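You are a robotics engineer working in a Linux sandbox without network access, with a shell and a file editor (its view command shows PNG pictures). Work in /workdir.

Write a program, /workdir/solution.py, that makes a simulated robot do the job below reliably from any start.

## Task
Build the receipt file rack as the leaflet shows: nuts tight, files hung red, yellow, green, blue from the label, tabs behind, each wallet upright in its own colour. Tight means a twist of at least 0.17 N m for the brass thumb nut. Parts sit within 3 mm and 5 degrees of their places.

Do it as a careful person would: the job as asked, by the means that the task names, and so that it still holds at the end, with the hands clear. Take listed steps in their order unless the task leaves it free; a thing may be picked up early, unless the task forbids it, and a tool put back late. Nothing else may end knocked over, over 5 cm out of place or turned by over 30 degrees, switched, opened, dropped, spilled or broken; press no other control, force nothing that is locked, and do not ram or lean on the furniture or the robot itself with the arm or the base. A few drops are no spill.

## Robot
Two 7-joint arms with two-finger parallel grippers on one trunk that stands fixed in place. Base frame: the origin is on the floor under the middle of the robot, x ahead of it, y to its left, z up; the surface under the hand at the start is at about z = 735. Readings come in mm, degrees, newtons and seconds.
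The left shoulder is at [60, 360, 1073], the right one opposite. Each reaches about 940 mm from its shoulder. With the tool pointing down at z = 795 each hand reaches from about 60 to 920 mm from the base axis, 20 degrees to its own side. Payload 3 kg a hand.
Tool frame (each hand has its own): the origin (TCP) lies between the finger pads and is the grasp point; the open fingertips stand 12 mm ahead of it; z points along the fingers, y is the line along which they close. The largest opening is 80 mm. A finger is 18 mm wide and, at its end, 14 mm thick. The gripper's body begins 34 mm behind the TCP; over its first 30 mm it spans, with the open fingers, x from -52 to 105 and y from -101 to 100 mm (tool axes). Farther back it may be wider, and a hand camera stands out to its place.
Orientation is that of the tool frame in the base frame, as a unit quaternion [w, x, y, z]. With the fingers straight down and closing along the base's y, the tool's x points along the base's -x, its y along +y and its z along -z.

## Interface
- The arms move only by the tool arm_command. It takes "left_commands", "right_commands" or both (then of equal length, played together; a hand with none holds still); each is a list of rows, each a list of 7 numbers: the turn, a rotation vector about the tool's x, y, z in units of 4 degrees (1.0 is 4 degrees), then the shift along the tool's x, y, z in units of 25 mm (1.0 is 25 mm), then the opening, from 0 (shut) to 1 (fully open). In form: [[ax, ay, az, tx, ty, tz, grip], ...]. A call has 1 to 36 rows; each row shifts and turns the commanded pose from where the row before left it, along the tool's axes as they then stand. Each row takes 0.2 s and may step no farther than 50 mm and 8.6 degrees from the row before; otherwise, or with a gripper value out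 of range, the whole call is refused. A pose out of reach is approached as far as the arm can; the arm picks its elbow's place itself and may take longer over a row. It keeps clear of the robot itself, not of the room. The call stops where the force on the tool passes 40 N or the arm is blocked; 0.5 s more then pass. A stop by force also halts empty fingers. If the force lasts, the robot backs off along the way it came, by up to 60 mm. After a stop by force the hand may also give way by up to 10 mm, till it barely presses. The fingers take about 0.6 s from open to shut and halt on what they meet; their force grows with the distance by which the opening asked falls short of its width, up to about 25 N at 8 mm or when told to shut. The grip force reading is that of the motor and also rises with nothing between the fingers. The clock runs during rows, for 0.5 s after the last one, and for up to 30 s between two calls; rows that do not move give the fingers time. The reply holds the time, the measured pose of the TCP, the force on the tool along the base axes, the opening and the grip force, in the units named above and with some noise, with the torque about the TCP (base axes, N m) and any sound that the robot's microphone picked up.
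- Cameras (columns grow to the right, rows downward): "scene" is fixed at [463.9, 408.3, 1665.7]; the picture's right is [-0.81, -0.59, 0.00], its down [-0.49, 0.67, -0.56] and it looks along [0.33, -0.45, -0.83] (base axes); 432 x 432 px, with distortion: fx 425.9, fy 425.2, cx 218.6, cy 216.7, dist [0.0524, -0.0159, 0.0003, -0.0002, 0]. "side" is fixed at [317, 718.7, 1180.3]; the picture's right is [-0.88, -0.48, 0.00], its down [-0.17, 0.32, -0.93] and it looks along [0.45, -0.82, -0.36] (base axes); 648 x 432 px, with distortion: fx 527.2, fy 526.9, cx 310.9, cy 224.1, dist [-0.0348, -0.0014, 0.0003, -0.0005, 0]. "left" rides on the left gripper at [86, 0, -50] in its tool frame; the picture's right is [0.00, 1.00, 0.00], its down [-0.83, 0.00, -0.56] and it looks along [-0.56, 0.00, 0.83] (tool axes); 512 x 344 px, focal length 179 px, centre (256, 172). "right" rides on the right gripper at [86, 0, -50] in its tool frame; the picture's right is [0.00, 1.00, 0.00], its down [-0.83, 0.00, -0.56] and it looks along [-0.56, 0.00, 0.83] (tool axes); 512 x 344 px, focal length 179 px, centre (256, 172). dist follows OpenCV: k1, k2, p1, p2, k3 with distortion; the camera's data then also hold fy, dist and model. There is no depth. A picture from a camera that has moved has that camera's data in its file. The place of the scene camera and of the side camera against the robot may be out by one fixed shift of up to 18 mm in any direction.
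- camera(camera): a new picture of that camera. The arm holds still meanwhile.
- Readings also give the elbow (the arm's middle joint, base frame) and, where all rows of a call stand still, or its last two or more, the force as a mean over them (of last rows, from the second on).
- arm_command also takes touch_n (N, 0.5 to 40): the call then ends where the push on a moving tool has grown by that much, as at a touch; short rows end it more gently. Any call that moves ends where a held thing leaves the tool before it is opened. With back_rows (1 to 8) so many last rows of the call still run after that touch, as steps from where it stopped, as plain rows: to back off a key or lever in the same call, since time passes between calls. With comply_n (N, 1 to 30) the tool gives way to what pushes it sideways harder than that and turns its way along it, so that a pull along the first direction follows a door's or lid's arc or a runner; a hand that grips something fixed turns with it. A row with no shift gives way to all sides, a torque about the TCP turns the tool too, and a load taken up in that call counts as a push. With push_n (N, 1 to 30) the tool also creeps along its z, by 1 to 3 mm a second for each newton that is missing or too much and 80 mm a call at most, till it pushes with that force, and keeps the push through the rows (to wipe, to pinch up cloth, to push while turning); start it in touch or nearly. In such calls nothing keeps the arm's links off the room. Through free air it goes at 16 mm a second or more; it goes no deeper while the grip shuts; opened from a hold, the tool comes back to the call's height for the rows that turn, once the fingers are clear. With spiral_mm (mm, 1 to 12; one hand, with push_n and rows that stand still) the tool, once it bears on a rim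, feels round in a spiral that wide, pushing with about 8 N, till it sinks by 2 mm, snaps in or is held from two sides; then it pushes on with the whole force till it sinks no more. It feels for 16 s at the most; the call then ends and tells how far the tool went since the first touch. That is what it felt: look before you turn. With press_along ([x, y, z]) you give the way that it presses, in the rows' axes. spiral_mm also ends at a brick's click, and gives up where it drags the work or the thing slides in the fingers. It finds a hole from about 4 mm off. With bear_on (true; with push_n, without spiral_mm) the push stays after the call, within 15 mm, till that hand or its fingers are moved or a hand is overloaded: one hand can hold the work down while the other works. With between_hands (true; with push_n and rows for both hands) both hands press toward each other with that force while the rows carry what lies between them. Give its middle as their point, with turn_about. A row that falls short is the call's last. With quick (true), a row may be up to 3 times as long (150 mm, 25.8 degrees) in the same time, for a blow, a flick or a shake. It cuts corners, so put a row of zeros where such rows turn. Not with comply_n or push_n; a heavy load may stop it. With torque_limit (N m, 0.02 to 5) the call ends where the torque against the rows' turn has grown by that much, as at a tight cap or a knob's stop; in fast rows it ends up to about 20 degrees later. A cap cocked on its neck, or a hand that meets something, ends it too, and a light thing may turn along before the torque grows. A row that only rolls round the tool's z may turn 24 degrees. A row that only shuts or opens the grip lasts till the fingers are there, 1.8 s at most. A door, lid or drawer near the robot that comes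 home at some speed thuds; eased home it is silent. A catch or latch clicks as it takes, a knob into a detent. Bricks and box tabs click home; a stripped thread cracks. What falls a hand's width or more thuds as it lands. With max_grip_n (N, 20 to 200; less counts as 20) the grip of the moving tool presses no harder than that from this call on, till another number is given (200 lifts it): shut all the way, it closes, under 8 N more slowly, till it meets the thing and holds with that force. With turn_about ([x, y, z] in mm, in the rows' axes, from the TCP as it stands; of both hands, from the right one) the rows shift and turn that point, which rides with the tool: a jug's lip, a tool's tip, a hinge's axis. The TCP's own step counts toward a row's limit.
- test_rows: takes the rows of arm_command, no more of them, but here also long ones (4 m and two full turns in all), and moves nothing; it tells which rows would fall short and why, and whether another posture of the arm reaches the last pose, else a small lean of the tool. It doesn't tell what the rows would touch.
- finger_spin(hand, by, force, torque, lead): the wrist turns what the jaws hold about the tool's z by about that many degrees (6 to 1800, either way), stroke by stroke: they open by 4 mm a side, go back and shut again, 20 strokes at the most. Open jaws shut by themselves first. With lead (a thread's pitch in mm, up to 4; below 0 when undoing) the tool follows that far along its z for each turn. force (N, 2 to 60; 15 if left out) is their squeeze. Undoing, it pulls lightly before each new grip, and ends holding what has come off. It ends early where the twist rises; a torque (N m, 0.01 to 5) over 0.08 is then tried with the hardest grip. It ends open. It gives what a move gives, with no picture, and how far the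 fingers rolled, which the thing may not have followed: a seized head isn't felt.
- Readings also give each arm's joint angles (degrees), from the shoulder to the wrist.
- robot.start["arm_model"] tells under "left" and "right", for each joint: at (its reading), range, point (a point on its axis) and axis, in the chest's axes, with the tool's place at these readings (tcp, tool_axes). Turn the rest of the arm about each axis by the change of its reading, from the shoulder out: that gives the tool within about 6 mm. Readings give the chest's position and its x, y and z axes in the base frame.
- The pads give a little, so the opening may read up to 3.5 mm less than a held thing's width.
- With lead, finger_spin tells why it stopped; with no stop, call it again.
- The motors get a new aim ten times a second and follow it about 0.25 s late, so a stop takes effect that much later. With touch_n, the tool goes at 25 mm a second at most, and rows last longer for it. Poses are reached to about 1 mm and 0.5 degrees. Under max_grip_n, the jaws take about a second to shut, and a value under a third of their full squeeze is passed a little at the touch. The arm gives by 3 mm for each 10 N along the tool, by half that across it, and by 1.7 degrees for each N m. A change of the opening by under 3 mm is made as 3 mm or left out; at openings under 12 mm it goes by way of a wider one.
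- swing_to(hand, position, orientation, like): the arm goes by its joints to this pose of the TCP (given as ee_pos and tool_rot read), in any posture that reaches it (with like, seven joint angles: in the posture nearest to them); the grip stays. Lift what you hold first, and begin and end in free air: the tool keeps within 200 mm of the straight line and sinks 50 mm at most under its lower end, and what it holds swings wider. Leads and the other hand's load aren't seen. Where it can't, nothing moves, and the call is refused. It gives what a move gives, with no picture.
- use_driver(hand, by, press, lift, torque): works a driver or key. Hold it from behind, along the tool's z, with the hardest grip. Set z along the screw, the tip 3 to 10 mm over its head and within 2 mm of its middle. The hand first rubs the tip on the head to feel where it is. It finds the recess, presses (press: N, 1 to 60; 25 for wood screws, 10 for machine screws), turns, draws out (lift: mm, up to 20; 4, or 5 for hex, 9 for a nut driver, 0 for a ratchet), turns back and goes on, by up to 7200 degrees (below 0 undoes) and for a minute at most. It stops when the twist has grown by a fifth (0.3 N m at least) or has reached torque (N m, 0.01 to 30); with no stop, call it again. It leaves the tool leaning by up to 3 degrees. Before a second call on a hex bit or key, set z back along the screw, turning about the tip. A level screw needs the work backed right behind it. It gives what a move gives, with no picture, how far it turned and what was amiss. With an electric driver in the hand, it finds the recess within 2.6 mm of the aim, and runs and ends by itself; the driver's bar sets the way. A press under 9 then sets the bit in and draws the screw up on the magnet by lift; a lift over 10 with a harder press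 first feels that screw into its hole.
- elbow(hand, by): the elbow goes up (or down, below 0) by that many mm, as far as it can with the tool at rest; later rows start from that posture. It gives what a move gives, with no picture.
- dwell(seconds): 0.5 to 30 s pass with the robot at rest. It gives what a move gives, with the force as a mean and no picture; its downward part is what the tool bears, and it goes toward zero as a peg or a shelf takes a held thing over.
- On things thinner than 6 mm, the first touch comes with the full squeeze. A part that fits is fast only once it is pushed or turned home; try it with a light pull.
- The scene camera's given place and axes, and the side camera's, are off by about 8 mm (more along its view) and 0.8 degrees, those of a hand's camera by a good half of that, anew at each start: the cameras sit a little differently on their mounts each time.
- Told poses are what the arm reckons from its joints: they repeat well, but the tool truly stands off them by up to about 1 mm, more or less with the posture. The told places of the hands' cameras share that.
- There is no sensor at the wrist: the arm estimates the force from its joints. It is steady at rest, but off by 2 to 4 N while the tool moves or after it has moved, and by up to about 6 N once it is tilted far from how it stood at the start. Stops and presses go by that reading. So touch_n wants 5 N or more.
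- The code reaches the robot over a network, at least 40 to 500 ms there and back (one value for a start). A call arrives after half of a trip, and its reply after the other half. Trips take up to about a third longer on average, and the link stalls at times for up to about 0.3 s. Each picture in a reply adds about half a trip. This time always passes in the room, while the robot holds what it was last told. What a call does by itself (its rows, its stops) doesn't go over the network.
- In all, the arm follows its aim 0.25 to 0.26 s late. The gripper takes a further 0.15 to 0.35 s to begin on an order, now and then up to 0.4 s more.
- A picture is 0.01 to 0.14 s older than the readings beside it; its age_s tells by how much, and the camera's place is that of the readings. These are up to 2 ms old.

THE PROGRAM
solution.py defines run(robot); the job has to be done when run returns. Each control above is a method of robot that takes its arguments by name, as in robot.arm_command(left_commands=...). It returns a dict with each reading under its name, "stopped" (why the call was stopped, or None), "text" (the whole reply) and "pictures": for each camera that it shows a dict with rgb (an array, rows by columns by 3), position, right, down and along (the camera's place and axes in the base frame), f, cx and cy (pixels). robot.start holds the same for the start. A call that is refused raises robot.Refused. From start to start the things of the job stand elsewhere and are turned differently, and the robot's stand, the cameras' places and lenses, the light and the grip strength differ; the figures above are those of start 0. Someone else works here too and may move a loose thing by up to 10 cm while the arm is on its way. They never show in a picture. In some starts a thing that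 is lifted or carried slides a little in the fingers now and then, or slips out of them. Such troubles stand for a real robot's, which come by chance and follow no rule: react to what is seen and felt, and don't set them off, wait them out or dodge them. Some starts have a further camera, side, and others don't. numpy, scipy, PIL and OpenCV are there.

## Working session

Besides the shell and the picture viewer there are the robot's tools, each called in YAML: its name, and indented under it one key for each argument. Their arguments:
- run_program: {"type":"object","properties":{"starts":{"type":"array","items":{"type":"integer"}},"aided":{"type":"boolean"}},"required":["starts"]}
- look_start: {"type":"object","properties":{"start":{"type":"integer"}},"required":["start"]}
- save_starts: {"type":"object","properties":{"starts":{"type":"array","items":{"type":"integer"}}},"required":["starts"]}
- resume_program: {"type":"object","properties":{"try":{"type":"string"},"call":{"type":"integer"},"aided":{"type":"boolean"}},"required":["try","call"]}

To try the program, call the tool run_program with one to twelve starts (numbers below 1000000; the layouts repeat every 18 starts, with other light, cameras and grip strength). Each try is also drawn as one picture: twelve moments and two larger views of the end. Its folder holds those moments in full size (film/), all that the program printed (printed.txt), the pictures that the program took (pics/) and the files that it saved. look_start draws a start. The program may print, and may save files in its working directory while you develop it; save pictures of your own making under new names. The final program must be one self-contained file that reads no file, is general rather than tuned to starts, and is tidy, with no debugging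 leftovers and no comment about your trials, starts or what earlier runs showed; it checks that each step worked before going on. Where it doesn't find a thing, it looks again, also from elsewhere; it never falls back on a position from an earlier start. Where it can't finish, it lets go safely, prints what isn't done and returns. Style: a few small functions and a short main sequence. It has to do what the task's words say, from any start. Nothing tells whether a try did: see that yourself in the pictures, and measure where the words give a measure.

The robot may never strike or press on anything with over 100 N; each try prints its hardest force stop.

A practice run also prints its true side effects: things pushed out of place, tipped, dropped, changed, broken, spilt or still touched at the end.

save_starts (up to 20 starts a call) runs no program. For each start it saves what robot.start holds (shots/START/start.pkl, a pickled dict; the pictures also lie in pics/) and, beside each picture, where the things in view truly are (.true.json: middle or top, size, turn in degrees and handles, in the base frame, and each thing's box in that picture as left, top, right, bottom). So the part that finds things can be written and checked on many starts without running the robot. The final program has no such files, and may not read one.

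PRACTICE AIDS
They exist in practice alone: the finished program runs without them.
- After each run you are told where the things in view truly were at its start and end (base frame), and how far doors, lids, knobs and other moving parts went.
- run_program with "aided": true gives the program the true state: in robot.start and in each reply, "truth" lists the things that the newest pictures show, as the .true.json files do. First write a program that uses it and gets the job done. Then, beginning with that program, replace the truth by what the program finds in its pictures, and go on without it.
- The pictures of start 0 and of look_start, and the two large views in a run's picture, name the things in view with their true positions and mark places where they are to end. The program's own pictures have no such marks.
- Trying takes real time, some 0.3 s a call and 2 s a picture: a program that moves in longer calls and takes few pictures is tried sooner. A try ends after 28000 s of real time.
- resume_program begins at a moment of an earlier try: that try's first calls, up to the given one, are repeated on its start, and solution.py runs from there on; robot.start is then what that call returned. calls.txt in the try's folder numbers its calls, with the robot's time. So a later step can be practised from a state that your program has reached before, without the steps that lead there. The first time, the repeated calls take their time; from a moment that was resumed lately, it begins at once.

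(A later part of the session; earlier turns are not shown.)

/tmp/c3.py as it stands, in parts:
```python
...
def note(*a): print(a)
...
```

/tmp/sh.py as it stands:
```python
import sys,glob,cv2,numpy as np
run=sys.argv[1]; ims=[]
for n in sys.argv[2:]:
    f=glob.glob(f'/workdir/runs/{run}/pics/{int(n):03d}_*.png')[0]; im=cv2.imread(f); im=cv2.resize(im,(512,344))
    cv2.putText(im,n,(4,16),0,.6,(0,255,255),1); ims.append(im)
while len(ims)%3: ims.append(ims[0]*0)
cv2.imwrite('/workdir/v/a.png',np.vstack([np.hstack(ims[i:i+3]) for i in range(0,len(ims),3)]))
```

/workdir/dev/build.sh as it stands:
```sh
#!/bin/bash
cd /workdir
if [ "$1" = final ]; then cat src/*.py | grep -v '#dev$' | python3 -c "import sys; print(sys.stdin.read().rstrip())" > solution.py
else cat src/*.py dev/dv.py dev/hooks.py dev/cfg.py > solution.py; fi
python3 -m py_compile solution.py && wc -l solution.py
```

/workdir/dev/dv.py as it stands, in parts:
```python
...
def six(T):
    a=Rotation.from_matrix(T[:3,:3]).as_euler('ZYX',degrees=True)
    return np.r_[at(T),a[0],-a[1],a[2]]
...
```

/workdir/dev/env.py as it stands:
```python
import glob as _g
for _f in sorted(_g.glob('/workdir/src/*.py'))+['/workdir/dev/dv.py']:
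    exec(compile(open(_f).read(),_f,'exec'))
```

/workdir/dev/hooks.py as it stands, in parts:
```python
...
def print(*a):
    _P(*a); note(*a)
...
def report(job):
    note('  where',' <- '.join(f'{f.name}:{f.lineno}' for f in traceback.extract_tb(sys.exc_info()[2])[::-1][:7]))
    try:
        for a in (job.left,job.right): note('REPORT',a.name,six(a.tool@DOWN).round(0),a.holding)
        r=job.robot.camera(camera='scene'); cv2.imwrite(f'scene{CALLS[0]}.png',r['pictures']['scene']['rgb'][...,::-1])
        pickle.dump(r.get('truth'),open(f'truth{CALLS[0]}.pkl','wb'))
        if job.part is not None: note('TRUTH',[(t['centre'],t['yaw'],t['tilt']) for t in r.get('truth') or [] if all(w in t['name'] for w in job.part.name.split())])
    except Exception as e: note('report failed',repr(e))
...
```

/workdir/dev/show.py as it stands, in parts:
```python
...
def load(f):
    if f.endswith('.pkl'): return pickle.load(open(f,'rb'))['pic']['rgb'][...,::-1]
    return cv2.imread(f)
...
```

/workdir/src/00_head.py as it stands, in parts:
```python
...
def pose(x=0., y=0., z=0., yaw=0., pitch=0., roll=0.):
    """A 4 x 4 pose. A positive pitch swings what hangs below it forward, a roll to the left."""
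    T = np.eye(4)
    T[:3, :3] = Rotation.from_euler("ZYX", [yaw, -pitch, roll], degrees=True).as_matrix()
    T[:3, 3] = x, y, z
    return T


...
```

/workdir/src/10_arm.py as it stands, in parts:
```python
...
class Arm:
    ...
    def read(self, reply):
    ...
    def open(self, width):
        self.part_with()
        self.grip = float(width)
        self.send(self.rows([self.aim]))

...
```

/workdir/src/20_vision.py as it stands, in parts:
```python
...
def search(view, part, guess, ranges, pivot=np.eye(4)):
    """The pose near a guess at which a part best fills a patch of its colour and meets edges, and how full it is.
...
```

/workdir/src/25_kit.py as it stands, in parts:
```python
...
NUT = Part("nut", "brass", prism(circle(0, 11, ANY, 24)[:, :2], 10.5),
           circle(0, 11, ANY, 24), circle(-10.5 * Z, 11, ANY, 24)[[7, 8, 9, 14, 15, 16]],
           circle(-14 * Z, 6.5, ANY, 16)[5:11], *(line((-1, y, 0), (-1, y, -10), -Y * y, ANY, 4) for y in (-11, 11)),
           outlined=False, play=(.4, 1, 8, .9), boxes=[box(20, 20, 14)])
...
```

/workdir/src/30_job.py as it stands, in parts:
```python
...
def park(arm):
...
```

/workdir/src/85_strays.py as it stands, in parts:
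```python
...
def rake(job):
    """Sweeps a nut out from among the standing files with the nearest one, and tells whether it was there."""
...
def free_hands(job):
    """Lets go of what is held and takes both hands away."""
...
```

View /workdir/v/a.png

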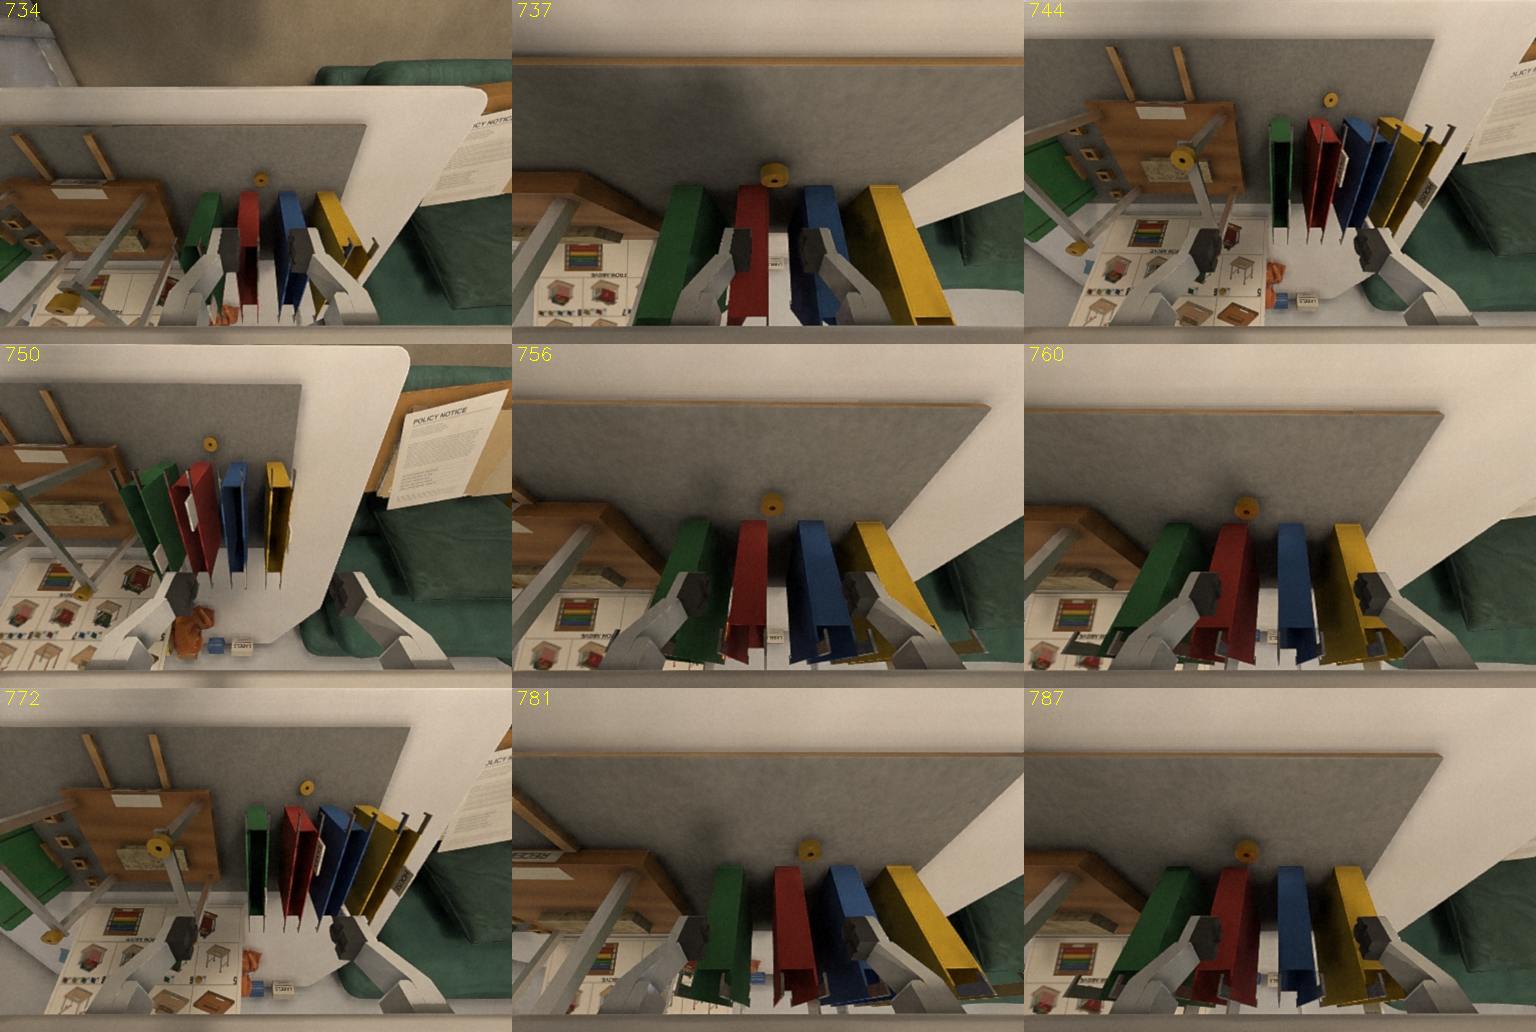

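```bash
cd /workdir; cat src/70_files.py; python3 /tmp/sh.py 081_start176 63 72 $(ls runs/081_start176/pics | grep png | sed 's/_.*//' | awk '$1>330 && $1<480' | uniq | awk 'NR%3==1' | head -10)
```

```text
# ---------------------------------------------------------------- files

def hung(x):
    return pose(x, 0, FILE_TOP, -90)


def find_in_row(job, arm):
    """Has a close look at the file or wallet that is next."""
    stand = pose(*at(job.loose)) @ hand(-60, 0, 70, 0, 15)
    arm.move(raised(arm.aim, 1000), raised(stand, 1000))
    return seek(arm, job.part, job.loose, [(30, 3), (30, 3), FIX, (21, 3), FIX], stand)


def on_tab(colour):
    """The spot on a file's tab that is nearest to its middle."""
    return min(TABS[colour][0, 0, 0] - 11, TABS[colour][0, 1, 0] + 11, key=abs), 14, 13


def file_grips(part):
    """A file is pinched by its rear wall, its front wall or its tab. The foremost one will have no room behind it."""
    rear, front, tab = (-15, 14, -8), (-15, -14, -8), on_tab(part.colour)
    return [hand(*spot, 0, 10) for spot in ((front,) if part is FILES["red"] else (rear, front, tab))]


def free_grips(job, T):
    """The grips on a standing file for which its neighbours leave room."""
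    things = obstacles(job)
    return [grip for grip in file_grips(job.part) if fits(job, job.left, T @ grip, 13, things, -2.5)]


def take_file(job, arm):
    arm.grip = 13.
    T = job.loose = find_in_row(job, arm)
    grips = free_grips(job, T)
    if not grips:
        raise Trouble(f"the {job.part.name} stands where the fingers have no room")
    arm.move(raised(T @ grips[0], arm.aim[2, 3]))
    grasp(job, arm, T, grips[0], 43)
    arm.glide(moved(arm.aim, (0, 0, 15)), step=8)
    arm.glide(moved(arm.aim, (0, 0, 208)), step=25)


def over(job, arm, seat, height):
    """The tool pose that holds a part above its seat; its top leans toward the robot if the reach asks for that."""
    T = job.base @ moved(seat, (0, 0, height))
    foot = apply(T, job.part.shape[1].mean(0))
    return reachable(arm, [holding_at(arm, about(foot, -lean * Y) @ T) for lean in np.arange(0, 12, .5)])


def lower(job, arm, seat, heights):
    """Lowers the held part through some heights above its seat. If it meets something, it is lifted out again."""
    for _ in range(2):
        sight(job, arm)
        arm.move(over(job, arm, seat, heights[0]), within=1.5)
        if not any(arm.meets(over(job, arm, seat, height), 5, 5) for height in heights[1:]):
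            return
        arm.move(over(job, arm, seat, heights[0] + 15), step=10)
    arm.move(moved(arm.aim, (-60, 0, 0)))
    raise Trouble(f"the {job.part.name} meets something on its way down")


def rest_file(job, arm, seat):
    arm.move(over(job, arm, seat, 10), within=1)
    arm.feel(over(job, arm, seat, -6), 5, 2)
    note("hang", six(inv(job.base) @ arm.tool @ arm.load))  #dev
    arm.open(10)
    arm.move(moved(arm.aim, (0, 0, 45)))


def rehang_file(job, arm, T, seat):
    """Lifts a file that hangs off its place and lets it down again."""
    grip, arm.grip = file_grips(job.part)[0], 10.
    arm.move(raised(T @ grip, arm.aim[2, 3]))
    grasp(job, arm, T, grip, 45)
    arm.glide(moved(arm.aim, (0, 0, 10)), step=5)
    rest_file(job, arm, seat)


def see_file(job, arm, part, x):
    """The pose, on the base, of a file that hangs near x. Its top edge tells if a hook stands on top of its rail."""
    arm.move(raised(arm.aim, 975), job.base @ hand(x - 20, 0, FILE_TOP + 65, 0, 33))
    view, top = arm.look(), line((-92, -15, 0), (92, -15, 0), -Z, ANY, 30, .05)
    T, full = search(view, part, job.base @ hung(x), [(4, 2), (36, 2), FIX, FIX, FIX])
    (rise, slope), _ = fit([view], lambda x, _: placed(top, T @ pose(z=x[0], pitch=x[1])), (4, 3), (7, 5, 3, 2))
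    if rise + 1.6 * abs(slope) > 2.8:
        T = T @ pose(-2.5 * np.sign(slope), -1, 3, 0, 1.6 * np.sign(slope))
    edges = part.edges(T, view)
    error, share = fit([view], lambda x, _: placed(edges, T @ pose(*x)), (2, 2, .05, 2, .05, .3), (3, 2, 1.5))
    note("file", part.name, view.call, six(inv(job.base) @ T @ pose(*error)), full, share, rise + 1.6 * abs(slope))  #dev
    if full < .6 or share < .25:
        raise Trouble(f"the {part.name} does not hang on the rails")
    return inv(job.base) @ T @ pose(*error)


def push_file(job, arm, part, T):
    """Slides a hung file back along the rails to its place with the tips of the open fingers, and returns its pose."""
    def touching(x, y=0):
        return job.base @ hand(x - 30, y, FILE_TOP - 1, 0, 30)

    place, arm.grip = PLACES[part.colour], 80.
    end = place - 1
    for _ in range(5):
        if T[0, 3] > place - .8:
            return T
        arm.move(moved(touching(T[0, 3] - 10), (0, 0, 50)), touching(T[0, 3] - 10), within=1.5)
        arm.feel(touching(end, -T[1, 3]), 8, 4)
        reached = at(inv(job.base) @ arm.tool)[0] + 30
        arm.glide(touching(reached - 12, -T[1, 3]))
        T = see_file(job, arm, part, reached)
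        end = min(end + place - T[0, 3], end + 2.5)
    raise Trouble(f"the {part.name} does not slide to its place")


def set_file(job):
    """Hangs the file at the front, where the arm reaches, and pushes it back to its place."""
    arm, place, (behind, T) = job.left, PLACES[job.part.colour], job.fitted[-1]
    front = hung(min(place - .5, -45))
    check_base(job, arm)
    if job.loose[2, 3] < job.base[2, 3] + FILE_TOP - 20:
        if job.loose is not job.origin and behind in FILES.values():
            job.fitted[-1] = behind, push_file(job, arm, behind, see_file(job, arm, behind, T[0, 3]))
        take_file(job, arm)
        arm.move(over(job, arm, front, 170), step=25, turn=6)
        lower(job, arm, front, (152, 80, 10))
        rest_file(job, arm, front)
    for allowed in vec(1.6, 1.8, 2, 2.4, 2.8) + (place > -45):
        T = see_file(job, arm, job.part, at(inv(job.base) @ job.loose)[0])
        seated = T[2, 3] < FILE_TOP + 1.5 and np.hypot(max(0, T[0, 3] - place), T[1, 3]) < allowed
        if seated or T[0, 3] > -35:
            return push_file(job, arm, job.part, T)
        rehang_file(job, arm, job.base @ T, front)
    raise Trouble(f"the {job.part.name} does not settle on the rails")
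```

View /workdir/v/a.png

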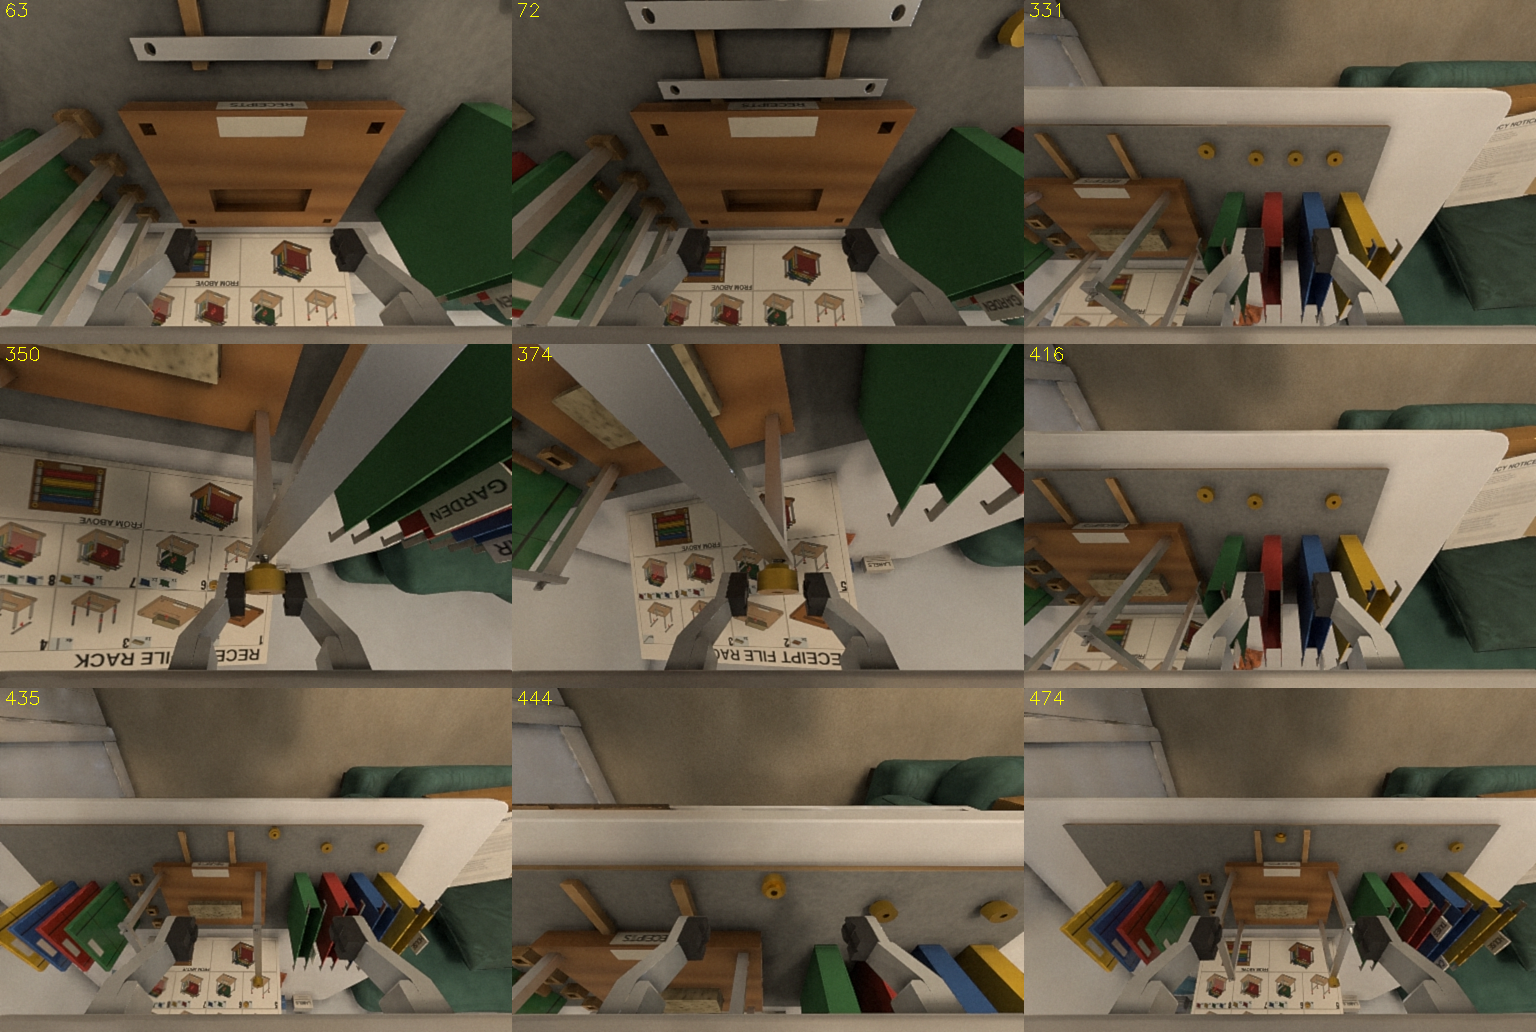

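```bash
cd /workdir; cat dev/hooks.py; sed -n 1,31p dev/dv.py; cat src/25_kit.py
```

```text
# ---- dev hooks
import traceback, time as _time
RESUME=None; AT=None; FIRST=None; LAST=None; VERBOSE=False; STOPLEN=60
def experiment(job): pass
def before(job,i,step): pass
CALLS=[0]; _LOG=open('log.txt','w'); _P=print; _ELB=open('elbow.txt','w')
def note(*a):
    _P(f'[{CALLS[0]}]',*[np.round(x,2) if isinstance(x,(float,np.floating,np.ndarray)) else x for x in a],file=_LOG,flush=True)
def print(*a):
    _P(*a); note(*a)
class Counted:
    def __init__(s,r): s._r=r; s.start=r.start; s.Refused=r.Refused; s.last=r.start; s.truth={}
    def __getattr__(s,n):
        f=getattr(s._r,n)
        def g(**k):
            CALLS[0]+=1
            s.last=f(**k); return s.last
        return g
_send=Arm.send; DROP=[None,'']
def _logged(self,rows,**o):
    aim=self.aim
    if DROP[0] is not None and self.holding and not o and (DROP[1] in self.job.part.name):
        k=int(DROP[0]); DROP[0]-=len(rows)
        if k<len(rows) and k<34:
            DROP[0]=None; note('INJECT',self.job.part.name,k,len(rows))
            cut=[list(r) for r in rows[:k+3]]; cut+=[[0]*7 for _ in range(k+3-len(cut))]
            for r in cut[k:k+2]: r[6]=min(1,(self.holding+10)/80)
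            self.robot.arm_command(**{self.name+'_commands':cut}); rows=[[0]*7]+rows[k+3:]
            try: _send(self,rows[:1])
            except Trouble: self.aim=self.tool; raise
        else: DROP[0]=max(0,DROP[0])
    try: return _send(self,rows,**o)
    finally:
        r=self.robot.last
        print_=_P; print_(CALLS[0],self.name[0],six(self.tool@DOWN).round(0),'elbow',np.round(r[self.name+'_elbow']),'j',np.round(r[self.name+'_joint angles']),file=_ELB,flush=True)
        if VERBOSE or o or r['stopped']:
            note(' ',self.name[0],len(rows),' '.join(f'{k}={v}' for k,v in o.items() if k!='press_along'),'at',at(self.tool),'err',at(self.tool)-at(aim),turn_of(self.tool@inv(aim)).round(1),'f',self.force,'t',self.torque,'w',self.width,(r['stopped'] or '').replace('the force on the tool changed by as much as was asked','TOUCH').replace('stopped in ','')[:STOPLEN])
        extra=[l for l in r['text'].split('\n') if l.strip() and not l.startswith(('time_s','left_','right_','chest','left joints','right joints','stops so far','hardest press')) and l[:40] not in (r['stopped'] or '')]
        if extra: note('   TEXT',' | '.join(extra)[:400])
Arm.send=_logged
_look=Arm.look
def _kept(self,*a,**k):
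    v=_look(self,*a,**k); v.call=CALLS[0]
    d=dict(v.__dict__); d['rgb']=d['rgb'].astype(np.float16)
    pickle.dump(dict(view=d,truth=self.robot.last.get('truth')),open(f'v{CALLS[0]}.pkl','wb'))
    return v
Arm.look=_kept
def report(job):
    note('  where',' <- '.join(f'{f.name}:{f.lineno}' for f in traceback.extract_tb(sys.exc_info()[2])[::-1][:7]))
    try:
        for a in (job.left,job.right): note('REPORT',a.name,six(a.tool@DOWN).round(0),a.holding)
        r=job.robot.camera(camera='scene'); cv2.imwrite(f'scene{CALLS[0]}.png',r['pictures']['scene']['rgb'][...,::-1])
        pickle.dump(r.get('truth'),open(f'truth{CALLS[0]}.pkl','wb'))
        if job.part is not None: note('TRUTH',[(t['centre'],t['yaw'],t['tilt']) for t in r.get('truth') or [] if all(w in t['name'] for w in job.part.name.split())])
    except Exception as e: note('report failed',repr(e))
def save(job,name):
    job.right.send(job.right.rows([job.right.aim]))
    st=dict(calls=CALLS[0],job={k:v for k,v in job.__dict__.items() if k not in('robot','left','right')},
            arms={h:{k:v for k,v in getattr(job,h).__dict__.items() if k not in('robot','job','view')} for h in('left','right')})
    _pk(open(f'ck_{name}.pkl','wb')).dump(st); note('== checkpoint',name,'call',CALLS[0],'t',job.robot.last['time_s'])
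def run(robot):
    robot=Counted(robot)
    if RESUME:
        st=_upk(open('/workdir/runs/'+RESUME+'.pkl','rb')).load(); CALLS[0]=st['calls']
        job=Job.__new__(Job); job.__dict__.update(st['job']); job.robot=robot
        for h in('left','right'):
            a=Arm.__new__(Arm); a.__dict__.update(st['arms'][h]); a.robot=robot; a.job=job; a.joints=robot.start[h+'_joint angles']; setattr(job,h,a)
        if AT:
            CALLS[0]=AT
            for a in (job.left,job.right): a.read(robot.start); a.aim=a.tool; a.grip=a.width; a.holding=False
    else: job=Job(robot)
    try:
        S=steps(job)
        if FIRST!='-':
            for i in range(FIRST or 0,len(S) if LAST is None else LAST+1):
                before(job,i,S[i])
                if i>18 and not any(p is FILES[S[i][1].colour] for p,_ in job.fitted): continue
                if not attempt(job,*S[i]):
                    print('NOT DONE',S[i][0])
                    if i<15: break
                    withdraw(job); job.stock.append((job.part,job.loose))
                save(job,str(i))
            if LAST is None: withdraw(job)
        experiment(job)
    except Exception as e:
        note(' <- '.join(f'{f.name}:{f.lineno}' for f in traceback.extract_tb(e.__traceback__)[::-1][:6])); print('FAILED',repr(e)); report(job)
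    save(job,'end')
# dev helpers (appended after the src files)
import pickle, os, sys, glob
np.set_printoptions(precision=2,suppress=True,linewidth=200)
def load_view(f,mount=np.zeros(6)):
    d=pickle.load(open(f,'rb'))
    if 'view' in d:
        v=View.__new__(View); v.__dict__.update(d['view']); v.rgb=v.rgb.astype(np.float32); v.blocks=[]; return v
    T=np.eye(4); T[:3,:3]=d['R']; T[:3,3]=d['p']
    return View(d['pic'],mount,np.ones(3),T,80.)
def draw(v,E=None,s=3,box=None,gain=1.3,E2=None):
    im=cv2.resize(np.clip(v.rgb[...,::-1]*gain,0,255).astype(np.uint8),None,fx=s,fy=s,interpolation=cv2.INTER_CUBIC)
    for F,col in ((E,(0,255,255)),(E2,(255,0,255))):
        if F is None: continue
        u=v.project(F[:,:3]); ok=v.shows(F[:,:3])
        for p,o in zip(u,ok):
            if np.abs(p).max()<2000: cv2.circle(im,tuple(int(round(c*16)) for c in (p+.5)*s-.5),16,col if o else (0,0,255),-1,cv2.LINE_AA,4)
    if box is not None:
        u=v.project(E[:,:3])
        lo=(np.clip(u.min(0)-box,0,None).astype(int)*s).astype(int); hi=((u.max(0)+box).astype(int)*s).astype(int)
        im=im[lo[1]:hi[1],lo[0]:hi[0]]
    return np.ascontiguousarray(im[::-1,::-1])
def sheet(ims,out='/workdir/v/a.png',cols=2,scale=1):
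    ims=[cv2.resize(i,None,fx=scale,fy=scale,interpolation=cv2.INTER_AREA if scale<1 else cv2.INTER_CUBIC) for i in ims if i.size]
    h=max(i.shape[0] for i in ims); w=max(i.shape[1] for i in ims)
    W=np.zeros((h*((len(ims)+cols-1)//cols),w*min(cols,len(ims)),3),np.uint8)
    for i,im in enumerate(ims): W[h*(i//cols):h*(i//cols)+im.shape[0],w*(i%cols):w*(i%cols)+im.shape[1]]=im
    cv2.imwrite(out,W)
def six(T):
    a=Rotation.from_matrix(T[:3,:3]).as_euler('ZYX',degrees=True)
    return np.r_[at(T),a[0],-a[1],a[2]]
def note(*a): print(*[np.round(x,2) if isinstance(x,(float,np.floating,np.ndarray)) else x for x in a])
# ---------------------------------------------------------------- the kit

class Part:
    """A kind of part. Its origin is the middle of its top; the fingers close along its y.

    It is known in pictures by its colour and outline, or by the given edges. Its play is how far
    it may be off in the fingers: along its x, y and z and in pitch. Its boxes also cover what
    stands out from its shape, and its bulk is one box round them.
    """

    def __init__(self, name, colour, shape, *marks, outlined=True, play=(4, 1, 12, 12), boxes=None, thickness=None):
        self.name, self.colour, self.shape, self.marks, self.play = name, colour, shape, marks, play
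        self.outlined, self.boxes = outlined, boxes or [shape]
        self.bulk = block(*np.quantile(self.boxes, (0, 1), (0, 1, 2)).T)
        self.thickness, self.middle = thickness or np.ptp(shape[..., 1]), pose(*shape.mean((0, 1)))

    def edges(self, T, view):
        return np.vstack([*self.marks, *[outline(self.shape, T, view)] * self.outlined])


MAT = 744.              # height of the mat on which the kit lies

# Places on the base, from the middle of its top; its label is toward -x.
SOCKETS = FAR_LEFT, NEAR_LEFT, FAR_RIGHT, NEAR_RIGHT = [vec(i * 82, j * 106, 0) for j in (1, -1) for i in (1, -1)]
POCKET = vec(30, 0, 0)
PLACES = {"blue": 51., "green": 17., "yellow": -17., "red": -51.}       # of the files along the rails
POST_TOP = 136.                 # of a fitted post's square part
RAIL_TOP = POST_TOP + 6
NUT_TOP = RAIL_TOP + 14         # of a tight nut
FILE_TOP = RAIL_TOP + 7         # of a hung file's walls
WALLET_TOP = FILE_TOP + 15      # of a wallet that stands in its file
LABEL = block((-101, -73), (-41, 41), (-20, 0))
BASE_EDGES = np.vstack([np.delete(rectangle((0, 0, 0), 100, 125, WARM, 12, .05), np.s_[12:24], 0),
                        *(rectangle(socket, 6.2, 6.2, (DARK - WARM) / 2, 3, .25) for socket in SOCKETS),
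                        rectangle(POCKET, 25.7, 65.7, DARK, 8), rectangle((-84, 0, 0), 10.4, 40.4, PAPER)])

BASE = Part("base", "wood", box(200, 250, 22))
WEIGHT = Part("weight", "granite", box(130, 50, 30))
POST_HEAD = np.vstack([*(line((0, y, 3), (0, y, 12), -Y * y, DARK, 4) for y in (-2.8, 2.8)),
                       line((-5, -2, 0), (-5, 2, 0), -Z, BRIGHT, 8)])
POST = Part("post", "metal", box(12, 12, 152),
            *(line((-6, y, 0), (-6, y, -140), -Y * y, ANY, 12, .01) for y in (-6, 6)),
            POST_HEAD, line((-6, -4, -152), (-6, 4, -152), Z, COOL, 8),
            outlined=False, boxes=[box(12, 12, 165) + 13 * Z])
RAIL = Part("rail", "metal", box(188, 14, 6), rectangle((0, 0, 0), 94, 7, ANY, 10, .06),
            *(circle((x, 0, 0), 3.9, DARK) for x in (-82, 82)), outlined=False, play=(7, 1, 8, 4))
NUT = Part("nut", "brass", prism(circle(0, 11, ANY, 24)[:, :2], 10.5),
           circle(0, 11, ANY, 24), circle(-10.5 * Z, 11, ANY, 24)[[7, 8, 9, 14, 15, 16]],
           circle(-14 * Z, 6.5, ANY, 16)[5:11], *(line((-1, y, 0), (-1, y, -10), -Y * y, ANY, 4) for y in (-11, 11)),
           outlined=False, play=(.4, 1, 8, .9), boxes=[box(20, 20, 14)])
HOOKS = [block((x - 13, x + 13), (y - 1, y + 1), (-12, 0)) for x in (-106, 106) for y in (-14, 14)]
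TABS = {colour: box(44.5, 2, 22) + (1.31 * place, 14, 22) for colour, place in PLACES.items()}
FILES = {colour: Part(colour + " file", colour, box(184, 30, 125),
                      line((-90, -12, -20), (-90, 12, -20), -X, BRIGHT, 12), play=(4, .3, 16, 12),
                      boxes=[box(184, 30, 125), box(237, 30, 12), TABS[colour]], thickness=2) for colour in PLACES}
WALLETS = {colour: Part(colour + " wallet", colour, box(164, 11, 136), line((-82, -4, 0), (-82, 4, 0), -Z, ANY, 8),
                        line((-82, -4, -136), (-82, 4, -136), Z, ANY, 12), play=(4, 1, 20, 16))
           for colour in ("green", "red", "blue", "yellow")}

# What stands fixed round the kit, from the middle of the base's top as it lies at first.
TABLE_FRONT = block((-262, -217), (-600, 600), (-120, -31))
LEAFLET = block((135, 330), (-330, 330), (-31, 300))
FURNITURE = [TABLE_FRONT, LEAFLET, block((-217, 500), (-600, 600), (-120, -31)),
             block((-215, 130), (-440, 470), (-31, -22)), block((-500, 500), (-700, -625), (-120, 700)),
             *(block((-212, -129), (y - 5, y + 5), (-22, -14)) for y in (-48, 48)),         # the rails' rests
             *(block((x - 13, x + 13), (-195, -169), (-22, -10)) for x in (-80, -25, 30, 85)),      # the posts' holders
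             *(block((-20, 40), (y - 12, y + 12), (-22, -10)) for y in (-245, -297, -349, -401))]   # and the wallets'
```

```bash
cd /workdir; cat > dev/cfg.py <<'E'
LAST=3; VERBOSE=False
def experiment(job):
    for p,T in job.stock: note(p.name,six(T))
    job.part=NUT
    for y in (300,366,432):
        job.loose=pose(668,y,758)
        for a in (job.left,job.right): park(a)
        try: note('raked',rake(job))
        except Trouble as e: note('T',e); report(job); free_hands(job)
E
dev/build.sh dev; cat > /tmp/m.py <<'E'
exec(open('/workdir/dev/env.py').read())
import json
def P(n):
    f=glob.glob(f'/workdir/runs/081_start176/pics/{n:03d}_*.png')[0]; d=json.load(open(f[:-3]+'json')); return d
print(P(734))
E
python3 /tmp/m.py
```

```text
2073 solution.py
{'position': [504.2, 303.0, 981.9], 'right': [0.0051, 1.0, 0.0016], 'down': [0.8275, -0.0052, 0.5615], 'along': [0.5615, -0.0015, -0.8275], 'f': 178.9, 'cx': 256.0, 'cy': 172.0, 'age_s': 0.039}
```

run_program:
  starts: [176,169,174]

```text
start 176: the program ran to its end; ended at 177 s after 116 calls; force stops 0; side effects: none; picture: runs/082_start176/film.png
truly, at the start (base frame, mm): granite weight middle [673.0, -292.0, 759.0], turned 99.0 degrees; square post middle [720.0, -168.0, 826.0], turned -90.0 degrees; square post middle [775.0, -168.0, 826.0], turned -90.0 degrees; square post middle [830.0, -168.0, 826.0], turned -90.0 degrees; square post middle [885.0, -168.0, 826.0], turned -90.0 degrees; file rail middle [610.0, 14.0, 755.0], turned -90.0 degrees; file rail middle [657.0, 14.0, 755.0], turned -90.0 degrees; red receipt file middle [795.0, 287.0, 817.0], turned 0.0 degrees; red paper wallet middle [810.0, -283.0, 812.0], turned 0.0 degrees; yellow receipt file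 middle [795.0, 419.0, 817.0], turned 0.0 degrees; yellow paper wallet middle [810.0, -387.0, 812.0], turned 0.0 degrees; green receipt file middle [795.0, 221.0, 817.0], turned 0.0 degrees; green paper wallet middle [810.0, -231.0, 812.0], turned 0.0 degrees; blue receipt file middle [795.0, 353.0, 817.0], turned 0.0 degrees; blue paper wallet middle [810.0, -335.0, 812.0], turned 0.0 degrees; brass thumb nut middle [630.0, 379.0, 751.0], turned -90.0 degrees
truly, at the end (base frame, mm): granite weight middle [673.0, -292.0, 759.0], turned 99.0 degrees; square post middle [720.0, -168.0, 826.0], turned -90.0 degrees; square post middle [775.0, -168.0, 826.0], turned -90.0 degrees; square post middle [830.0, -168.0, 826.0], turned -90.0 degrees; square post middle [885.0, -168.0, 826.0], turned -90.0 degrees; file rail middle [610.0, 14.0, 755.0], turned -90.0 degrees; file rail middle [657.0, 14.0, 755.0], turned -90.0 degrees; red receipt file middle [795.0, 287.0, 817.0], turned 0.0 degrees; red paper wallet middle [810.0, -283.0, 812.0], turned 0.0 degrees; yellow receipt file middle [795.0, 418.0, 817.0], turned 1.0 degrees; yellow paper wallet middle [810.0, -387.0, 812.0], turned 0.0 degrees; green receipt file middle [795.0, 221.0, 817.0], turned 0.0 degrees; green paper wallet middle [810.0, -231.0, 812.0], turned 0.0 degrees; blue receipt file middle [795.0, 353.0, 817.0], turned 0.0 degrees; blue paper wallet middle [810.0, -335.0, 812.0], turned 0.0 degrees; brass thumb nut middle [630.0, 379.0, 751.0], turned -90.0 degrees

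start 169: the program ran to its end; ended at 183 s after 120 calls; force stops 0; side effects: none; picture: runs/082_start169/film.png
truly, at the start (base frame, mm): granite weight middle [617.0, -306.0, 759.0], turned -13.0 degrees; square post middle [720.0, -168.0, 826.0], turned -90.0 degrees; square post middle [775.0, -168.0, 826.0], turned -90.0 degrees; square post middle [830.0, -168.0, 826.0], turned -90.0 degrees; square post middle [885.0, -168.0, 826.0], turned -90.0 degrees; file rail middle [610.0, 14.0, 755.0], turned -90.0 degrees; file rail middle [657.0, 14.0, 755.0], turned -90.0 degrees; red receipt file middle [795.0, 287.0, 817.0], turned 0.0 degrees; red paper wallet middle [810.0, -283.0, 812.0], turned 0.0 degrees; yellow receipt file middle [795.0, 419.0, 817.0], turned 0.0 degrees; yellow paper wallet middle [810.0, -387.0, 812.0], turned 0.0 degrees; green receipt file middle [795.0, 221.0, 817.0], turned 0.0 degrees; green paper wallet middle [810.0, -231.0, 812.0], turned 0.0 degrees; blue receipt file middle [795.0, 353.0, 817.0], turned 0.0 degrees; blue paper wallet middle [810.0, -335.0, 812.0], turned 0.0 degrees; brass thumb nut middle [630.0, 379.0, 751.0], turned -90.0 degrees
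truly, at the end (base frame, mm): granite weight middle [617.0, -306.0, 759.0], turned -13.0 degrees; square post middle [720.0, -168.0, 826.0], turned -90.0 degrees; square post middle [775.0, -168.0, 826.0], turned -90.0 degrees; square post middle [830.0, -168.0, 826.0], turned -90.0 degrees; square post middle [885.0, -168.0, 826.0], turned -90.0 degrees; file rail middle [610.0, 14.0, 755.0], turned -90.0 degrees; file rail middle [657.0, 14.0, 755.0], turned -90.0 degrees; red receipt file middle [795.0, 286.0, 817.0], turned 0.0 degrees; red paper wallet middle [810.0, -283.0, 812.0], turned 0.0 degrees; yellow receipt file middle [796.0, 417.0, 817.0], turned 1.0 degrees; yellow paper wallet middle [810.0, -387.0, 812.0], turned 0.0 degrees; green receipt file middle [795.0, 221.0, 817.0], turned 0.0 degrees; green paper wallet middle [810.0, -231.0, 812.0], turned 0.0 degrees; blue receipt file middle [795.0, 353.0, 817.0], turned 0.0 degrees; blue paper wallet middle [810.0, -335.0, 812.0], turned 0.0 degrees; brass thumb nut middle [630.0, 379.0, 751.0], turned -90.0 degrees

start 174: the program ran to its end; ended at 127 s after 107 calls; force stops 0; side effects: none; picture: runs/082_start174/film.png
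truly, at the start (base frame, mm): granite weight middle [640.0, -326.0, 759.0], turned -90.0 degrees; square post middle [720.0, -218.0, 826.0], turned -90.0 degrees; square post middle [775.0, -218.0, 826.0], turned -90.0 degrees; square post middle [830.0, -218.0, 826.0], turned -90.0 degrees; square post middle [885.0, -218.0, 826.0], turned -90.0 degrees; file rail middle [610.0, -36.0, 755.0], turned -90.0 degrees; file rail middle [657.0, -36.0, 755.0], turned -90.0 degrees; red receipt file middle [795.0, 237.0, 817.0], turned 0.0 degrees; red paper wallet middle [810.0, -333.0, 812.0], turned 0.0 degrees; yellow receipt file middle [795.0, 369.0, 817.0], turned 0.0 degrees; yellow paper wallet middle [810.0, -437.0, 812.0], turned 0.0 degrees; green receipt file middle [795.0, 171.0, 817.0], turned 0.0 degrees; green paper wallet middle [810.0, -281.0, 812.0], turned 0.0 degrees; blue receipt file middle [795.0, 303.0, 817.0], turned 0.0 degrees; blue paper wallet middle [810.0, -385.0, 812.0], turned 0.0 degrees; brass thumb nut middle [630.0, 329.0, 751.0], turned -90.0 degrees
truly, at the end (base frame, mm): granite weight middle [640.0, -326.0, 759.0], turned -90.0 degrees; square post middle [720.0, -218.0, 826.0], turned -90.0 degrees; square post middle [775.0, -218.0, 826.0], turned -90.0 degrees; square post middle [830.0, -218.0, 826.0], turned -90.0 degrees; square post middle [885.0, -218.0, 826.0], turned -90.0 degrees; file rail middle [610.0, -36.0, 755.0], turned -90.0 degrees; file rail middle [657.0, -36.0, 755.0], turned -90.0 degrees; red receipt file middle [795.0, 237.0, 817.0], turned 0.0 degrees; red paper wallet middle [810.0, -333.0, 812.0], turned 0.0 degrees; yellow receipt file middle [795.0, 370.0, 817.0], turned 0.0 degrees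; yellow paper wallet middle [810.0, -437.0, 812.0], turned 0.0 degrees; green receipt file middle [795.0, 171.0, 817.0], turned 0.0 degrees; green paper wallet middle [810.0, -281.0, 812.0], turned 0.0 degrees; blue receipt file middle [795.0, 302.0, 817.0], turned 0.0 degrees; blue paper wallet middle [810.0, -385.0, 812.0], turned 0.0 degrees; brass thumb nut middle [630.0, 329.0, 751.0], turned -90.0 degrees
```

```bash
cd /workdir; cp /tmp/final_1550.py solution.py; for s in 176 169 174; do echo == $s; sed -n '/checkpoint 3/,$p' runs/082_start$s/log.txt | cut -c1-190 | grep -v "swing\|post\|rail\|wallet"; done; grep "locate.*file" runs/082_start176/log.txt
```

```text
== 176
[90] == checkpoint 3 call 90 t 123.5
[90] blue file [796.94 353.23 869.    -0.13  -0.     0.  ]
[90] green file [795.73 220.87 869.    -0.63  -0.     0.  ]
[90] yellow file [794.93 417.45 869.     0.78  -0.     0.  ]
[90] red file [794.81 272.41 869.    -9.33  -0.     0.  ]
[92] rake red file 0 -48.31 21.59
[94]   l 8 touch_n=5 at [778.1  260.5  882.39] err [ 0.39 -0.54 19.43] [-0.1  0.4 -0.2] f [0.4 0.  1.5] t [0.12 0.12 0.01] w 12.9 row 6 (left hand): TOUCH; the commanded pose now lies on the
[95]   l 4 touch_n=5 at [777.7  259.7  882.19] err [-0.01 -1.33 19.2 ] [-0.1  0.4 -0.2] f [-2.   0.6  1.8] t [-0.03 -0.16  0.1 ] w 12.9 row 2 (left hand): TOUCH; the commanded pose now lies 
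[95] T the fingers came down on the red file
[95]   where rake:1817 <- experiment:2072
[95] REPORT left [778. 260. 882. -10.  10.  -0.] False
[95] REPORT right [ 480. -350. 1040.    0.    0.    0.] False
[96] TRUTH []
[100] rake blue file 0 -50.31 6.77
[102]   l 9 touch_n=5 at [781.2  366.9  862.09] err [-0.72 -0.39 -0.93] [-0.3  0.3  0.1] f [-0.7 -0.7  2.4] t [0.07 0.04 0.21] w 12.9 
[106] raked True
[108] rake yellow file 0 -48.16 8.55
[111]   l 9 touch_n=5 at [779.5  430.9  862.79] err [-0.23 -0.3  -0.21] [ 0.  -0.   0.3] f [-0.1 -0.1  0.3] t [ 0.05 -0.07  0.19] w 12.8 
[115] raked True
[116] == checkpoint end call 116 t 177.0
== 169
[92] == checkpoint 3 call 92 t 122.8
[92] blue file [795.5  353.77 869.     0.14  -0.     0.  ]
[92] green file [795.77 220.46 869.     0.01  -0.     0.  ]
[92] yellow file [794.6  418.96 869.     0.8   -0.     0.  ]
[92] red file [795.54 286.48 869.     0.14  -0.     0.  ]
[94] rake red file 0 -51.54 7.52
[97]   l 9 touch_n=5 at [781.3  272.6  863.64] err [0.77 0.17 0.6 ] [ 0.2 -0.  -0.2] f [-0.2  0.   0.1] t [0.2  0.01 0.24] w 13.0 
[101] raked True
[103] rake blue file 0 -51.74 6.23
[106]   l 9 touch_n=5 at [780.4  367.6  863.14] err [-0.04 -0.18  0.12] [-0.1  0.2 -0.1] f [-0.7  0.7  0. ] t [0.19 0.1  0.02] w 12.7 
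[110] raked True
[112] rake yellow file 0 -51.09 7.04
[115]   l 9 touch_n=5 at [779.4  433.1  862.24] err [-0.    0.4  -0.78] [-0.2  0.2 -0.1] f [-0.1  0.1  2.1] t [0.15 0.08 0.06] w 12.7 
[119] raked True
[120] == checkpoint end call 120 t 183.0
== 174
[88] == checkpoint 3 call 88 t 90.7
[88] blue file [796.29 303.7  869.     0.2   -0.     0.  ]
[88] green file [795.3  172.19 869.    -0.67  -0.     0.  ]
[88] yellow file [796.38 369.36 869.     0.39  -0.     0.  ]
[88] red file [796.48 236.96 869.     0.2   -0.     0.  ]
[90] rake blue file 0 -51.03 0.0
[92]   l 9 touch_n=5 at [780.6  316.3  862.76] err [-0.59 -1.31 -0.25] [-0.4  0.1 -0.1] f [0.5 1.8 0.3] t [-0.27  0.12  0.  ] w 12.9 
[96] raked True
[98] rake yellow file 0 -51.27 0.0
[100]   l 9 touch_n=5 at [781.9  383.7  863.96] err [0.59 0.45 0.94] [ 0.2  0.  -0.1] f [-1.3  2.2  0.8] t [-0.38 -0.05  0.04] w 12.6 
[104] raked True
[106] raked False
[107] == checkpoint end call 107 t 127.4
[65] locate blue file 65 [796.94 353.23 869.    -0.13] 0.74 0.75
[68] locate green file 68 [795.73 220.87 869.    -0.63] 0.67 0.71
[71] locate yellow file 71 [794.93 417.45 869.     0.78] 0.63 0.59
[74] locate red file 74 [794.81 272.41 869.    -9.33] 0.67 0.55
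```

```bash
cd /workdir; sed -n 76,146p src/20_vision.py; sed -n '/^def search/,/^def /p' src/20_vision.py; cat > /tmp/st.py <<'E'
import re,glob,os,pickle
import numpy as np
bad=[];n=0;ev=[]
for f in sorted(glob.glob('runs/0[5678]*/log.txt')):
    t=open(f).read()
    if 'checkpoint 3' not in t or 'checkpoint 2 ' not in t: continue
    s=int(re.search(r'start(\d+)',f)[1])%18
    yb={0:-86,2:-86,4:-36,12:-36,13:-36,16:-36,17:-36,8:64}.get(s,14)
    seg=t[t.index('checkpoint 2 '):t.index('checkpoint 3')]
    for m in re.finditer(r'locate (\w+) (file|wallet) (\d+) \[(.*?)\] ([\d.]+) ([\d.]+)',seg):
        v=np.array(m[4].split(),float)
        y={'file':dict(green=207,red=273,blue=339,yellow=405),'wallet':dict(green=-245,red=-297,blue=-349,yellow=-401)}[m[2]][m[1]]+yb
        e=(v[0]-(795 if m[2]=='file' else 810),v[1]-y,v[3]); n+=1
        ev.append((os.path.dirname(f),int(m[3]),m[1],m[2],y,yb))
        if abs(e[1])>3 or abs(e[2])>2.5 or abs(e[0])>7: bad.append((f[5:17],m[1],m[2],m[3],np.round(e,1),m[5],m[6]))
print(n,len(bad))
for b in bad: print(b)
pickle.dump(ev,open('/tmp/stev.pkl','wb'))
E
python3 /tmp/st.py
```

```text
        else:
            hue, spread, low, high = COLOURS[colour]
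            like = (np.clip(3 - 2.5 * np.abs((h - hue + 180) % 360 - 180) / spread, 0, 1)
                    * np.clip((s - low) / .1 + .5, 0, 1) * np.clip((high - s) / .1 + 1, 0, 1)
                    * np.clip(v / 6 - 1, 0, 1))
            like = np.maximum(like, (v < 16) * cv2.dilate(cv2.blur(like, (3, 3)), np.ones((31, 31))))
        pixels = np.dstack(np.meshgrid(np.arange(h.shape[1]), np.arange(h.shape[0])))
        rays = np.dstack([(pixels - self.centre) / self.focal, np.ones_like(h)])
        return np.where(self.shows(apply(self.camera, 900 * rays)), like, .5).astype(np.float32)

    def sharpness(self):
        """For each pixel, from 0 to 1, how much of an edge it lies on."""
        rise = cv2.morphologyEx(cv2.GaussianBlur(self.rgb, (0, 0), .6), cv2.MORPH_GRADIENT, np.ones((3, 3)))
        return 1 - 30 / (np.linalg.norm(rise, axis=2) + 30)

    def grey(self, points):
        """The camera's colour cast, from points that mostly lie on grey surfaces."""
        colours = sample(self.rgb, self.project(points)[None])[0][self.shows(points)] + 1
        colours /= colours.mean(1, keepdims=True)
        cast = np.median(colours, 0)
        for radius in (.2, .12, .07):
            cast = colours[np.linalg.norm(colours - cast, axis=1) < radius].mean(0)
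        return cast


def line(a, b, inward, tone, count=6, trim=.12):
    """Edge samples from a to b. Each row holds a point, its tangent, the way inward and the tone."""
    a, b = vec(*a), vec(*b)
    points = a + np.linspace(trim, 1 - trim, count)[:, None] * (b - a)
    return np.hstack([points, np.tile(np.r_[unit(b - a), inward, tone], (count, 1))])


def rectangle(centre, half_x, half_y, tone, count=6, trim=.12):
    corners = [vec(*centre) + (i * half_x, j * half_y, 0) for i, j in ((1, 1), (-1, 1), (-1, -1), (1, -1))]
    return np.vstack([line(a, b, np.cross(Z, unit(b - a)), tone, count, trim)
                      for a, b in zip(corners, corners[1:] + corners[:1])])


def circle(centre, radius, tone, count=12):
    angles = (np.arange(count) + .5) * 2 * np.pi / count
    out = np.column_stack([np.cos(angles), np.sin(angles), 0 * angles])
    return np.hstack([centre + radius * out, np.cross(Z, out), -out, np.tile(tone, (count, 1))])


def placed(edges, T):
    turn = T[:3, :3].T
    return np.hstack([apply(T, edges[:, :3]), edges[:, 3:6] @ turn, edges[:, 6:9] @ turn, edges[:, 9:]])


def contrast(change, tones):
    return np.where(tones.any(-1), np.sum(change * tones, -1), np.linalg.norm(change, axis=-1) / 2)


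def find_edges(view, edges, span, faint=4.):
    """Searches across each edge sample: the normals, the places along them, and which were found."""
    points, tones = edges[:, :3], edges[:, 9:]
    pixels = view.project(points)
    along = unit(view.project(points + edges[:, 3:6]) - pixels)
    normal = along[:, ::-1] * (1, -1)
    normal *= np.sign(np.sum(normal * (view.project(points + edges[:, 6:9]) - pixels), 1))[:, None]
    steps = np.arange(-span - 1.5, span + 1.6, .5)
    colours = sum(sample(view.rgb, (pixels + k * along)[:, None] + steps[:, None] * normal[:, None])
                  for k in (-1, 0, 1)) / 3
    rise = contrast(colours[:, 4:] - colours[:, :-4], tones[:, None])
    best, rows = np.argmax(rise[:, 1:-1], 1) + 1, np.arange(len(edges))
    before, peak, after = (rise[rows, best + k] for k in (-1, 0, 1))
    found = (peak > faint) & (peak >= before) & (peak >= after) & view.shows(points)
    offset = steps[2 + best] + .25 * (before - after) / np.minimum(before - 2 * peak + after, -1e-6)
    return normal, np.sum(normal * pixels, 1) + offset, found


def search(view, part, guess, ranges, pivot=np.eye(4)):
    """The pose near a guess at which a part best fills a patch of its colour and meets edges, and how full it is.

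    The ranges are (half width, step) for x, y, z, yaw and pitch, in the part's frame.
    """
    like = view.likeness(part.colour)
    for _ in range(3):
        T, step = guess @ pivot @ poses(grid(*ranges, FIX)) @ inv(pivot), min(ranges[0][1], ranges[1][1])
        if len(T) > 3000:
            T = T[np.argsort(-fill(view, like, part.shape, T, max(1.5, step), 11)[0])[:max(3000, len(T) // 20)]]
        full, score = fill(view, like, part.shape, T, max(1.5, step))
        if step <= 1:
            edges = part.edges(guess, view)
            edges = edges[view.shows(apply(guess, edges[:, :3]))]
            score = score * (part.colour != "metal") + 2 * support(view, edges, T)
        guess = T[np.argmax(score)]
        ranges = [(min(half, step), step / 2) for half, step in ranges]
    return guess, full[np.argmax(score)]


714 8
('062_start108', 'green', 'file', '66', array([-5.5,  4.7, -2.4]), '0.8', '0.47')
('072_start137', 'red', 'file', '74', array([ -2.2, -15.5,  -9.6]), '0.65', '0.46')
('079_start146', 'red', 'file', '73', array([  7.4, -11.7,   6. ]), '0.69', '0.4')
('079_start147', 'red', 'file', '74', array([  0.1, -13. ,  -7.3]), '0.67', '0.61')
('080_start153', 'red', 'file', '74', array([-9.6,  3.2, -1.3]), '0.75', '0.62')
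('080_start157', 'red', 'wallet', '82', array([1.6, 7. , 3.5]), '0.7', '0.43')
('080_start167', 'yellow', 'wallet', '89', array([ -3.5, -24.1, -18.3]), '0.59', '0.5')
('082_start176', 'red', 'file', '74', array([ -0.2, -14.6,  -9.3]), '0.67', '0.55')
```

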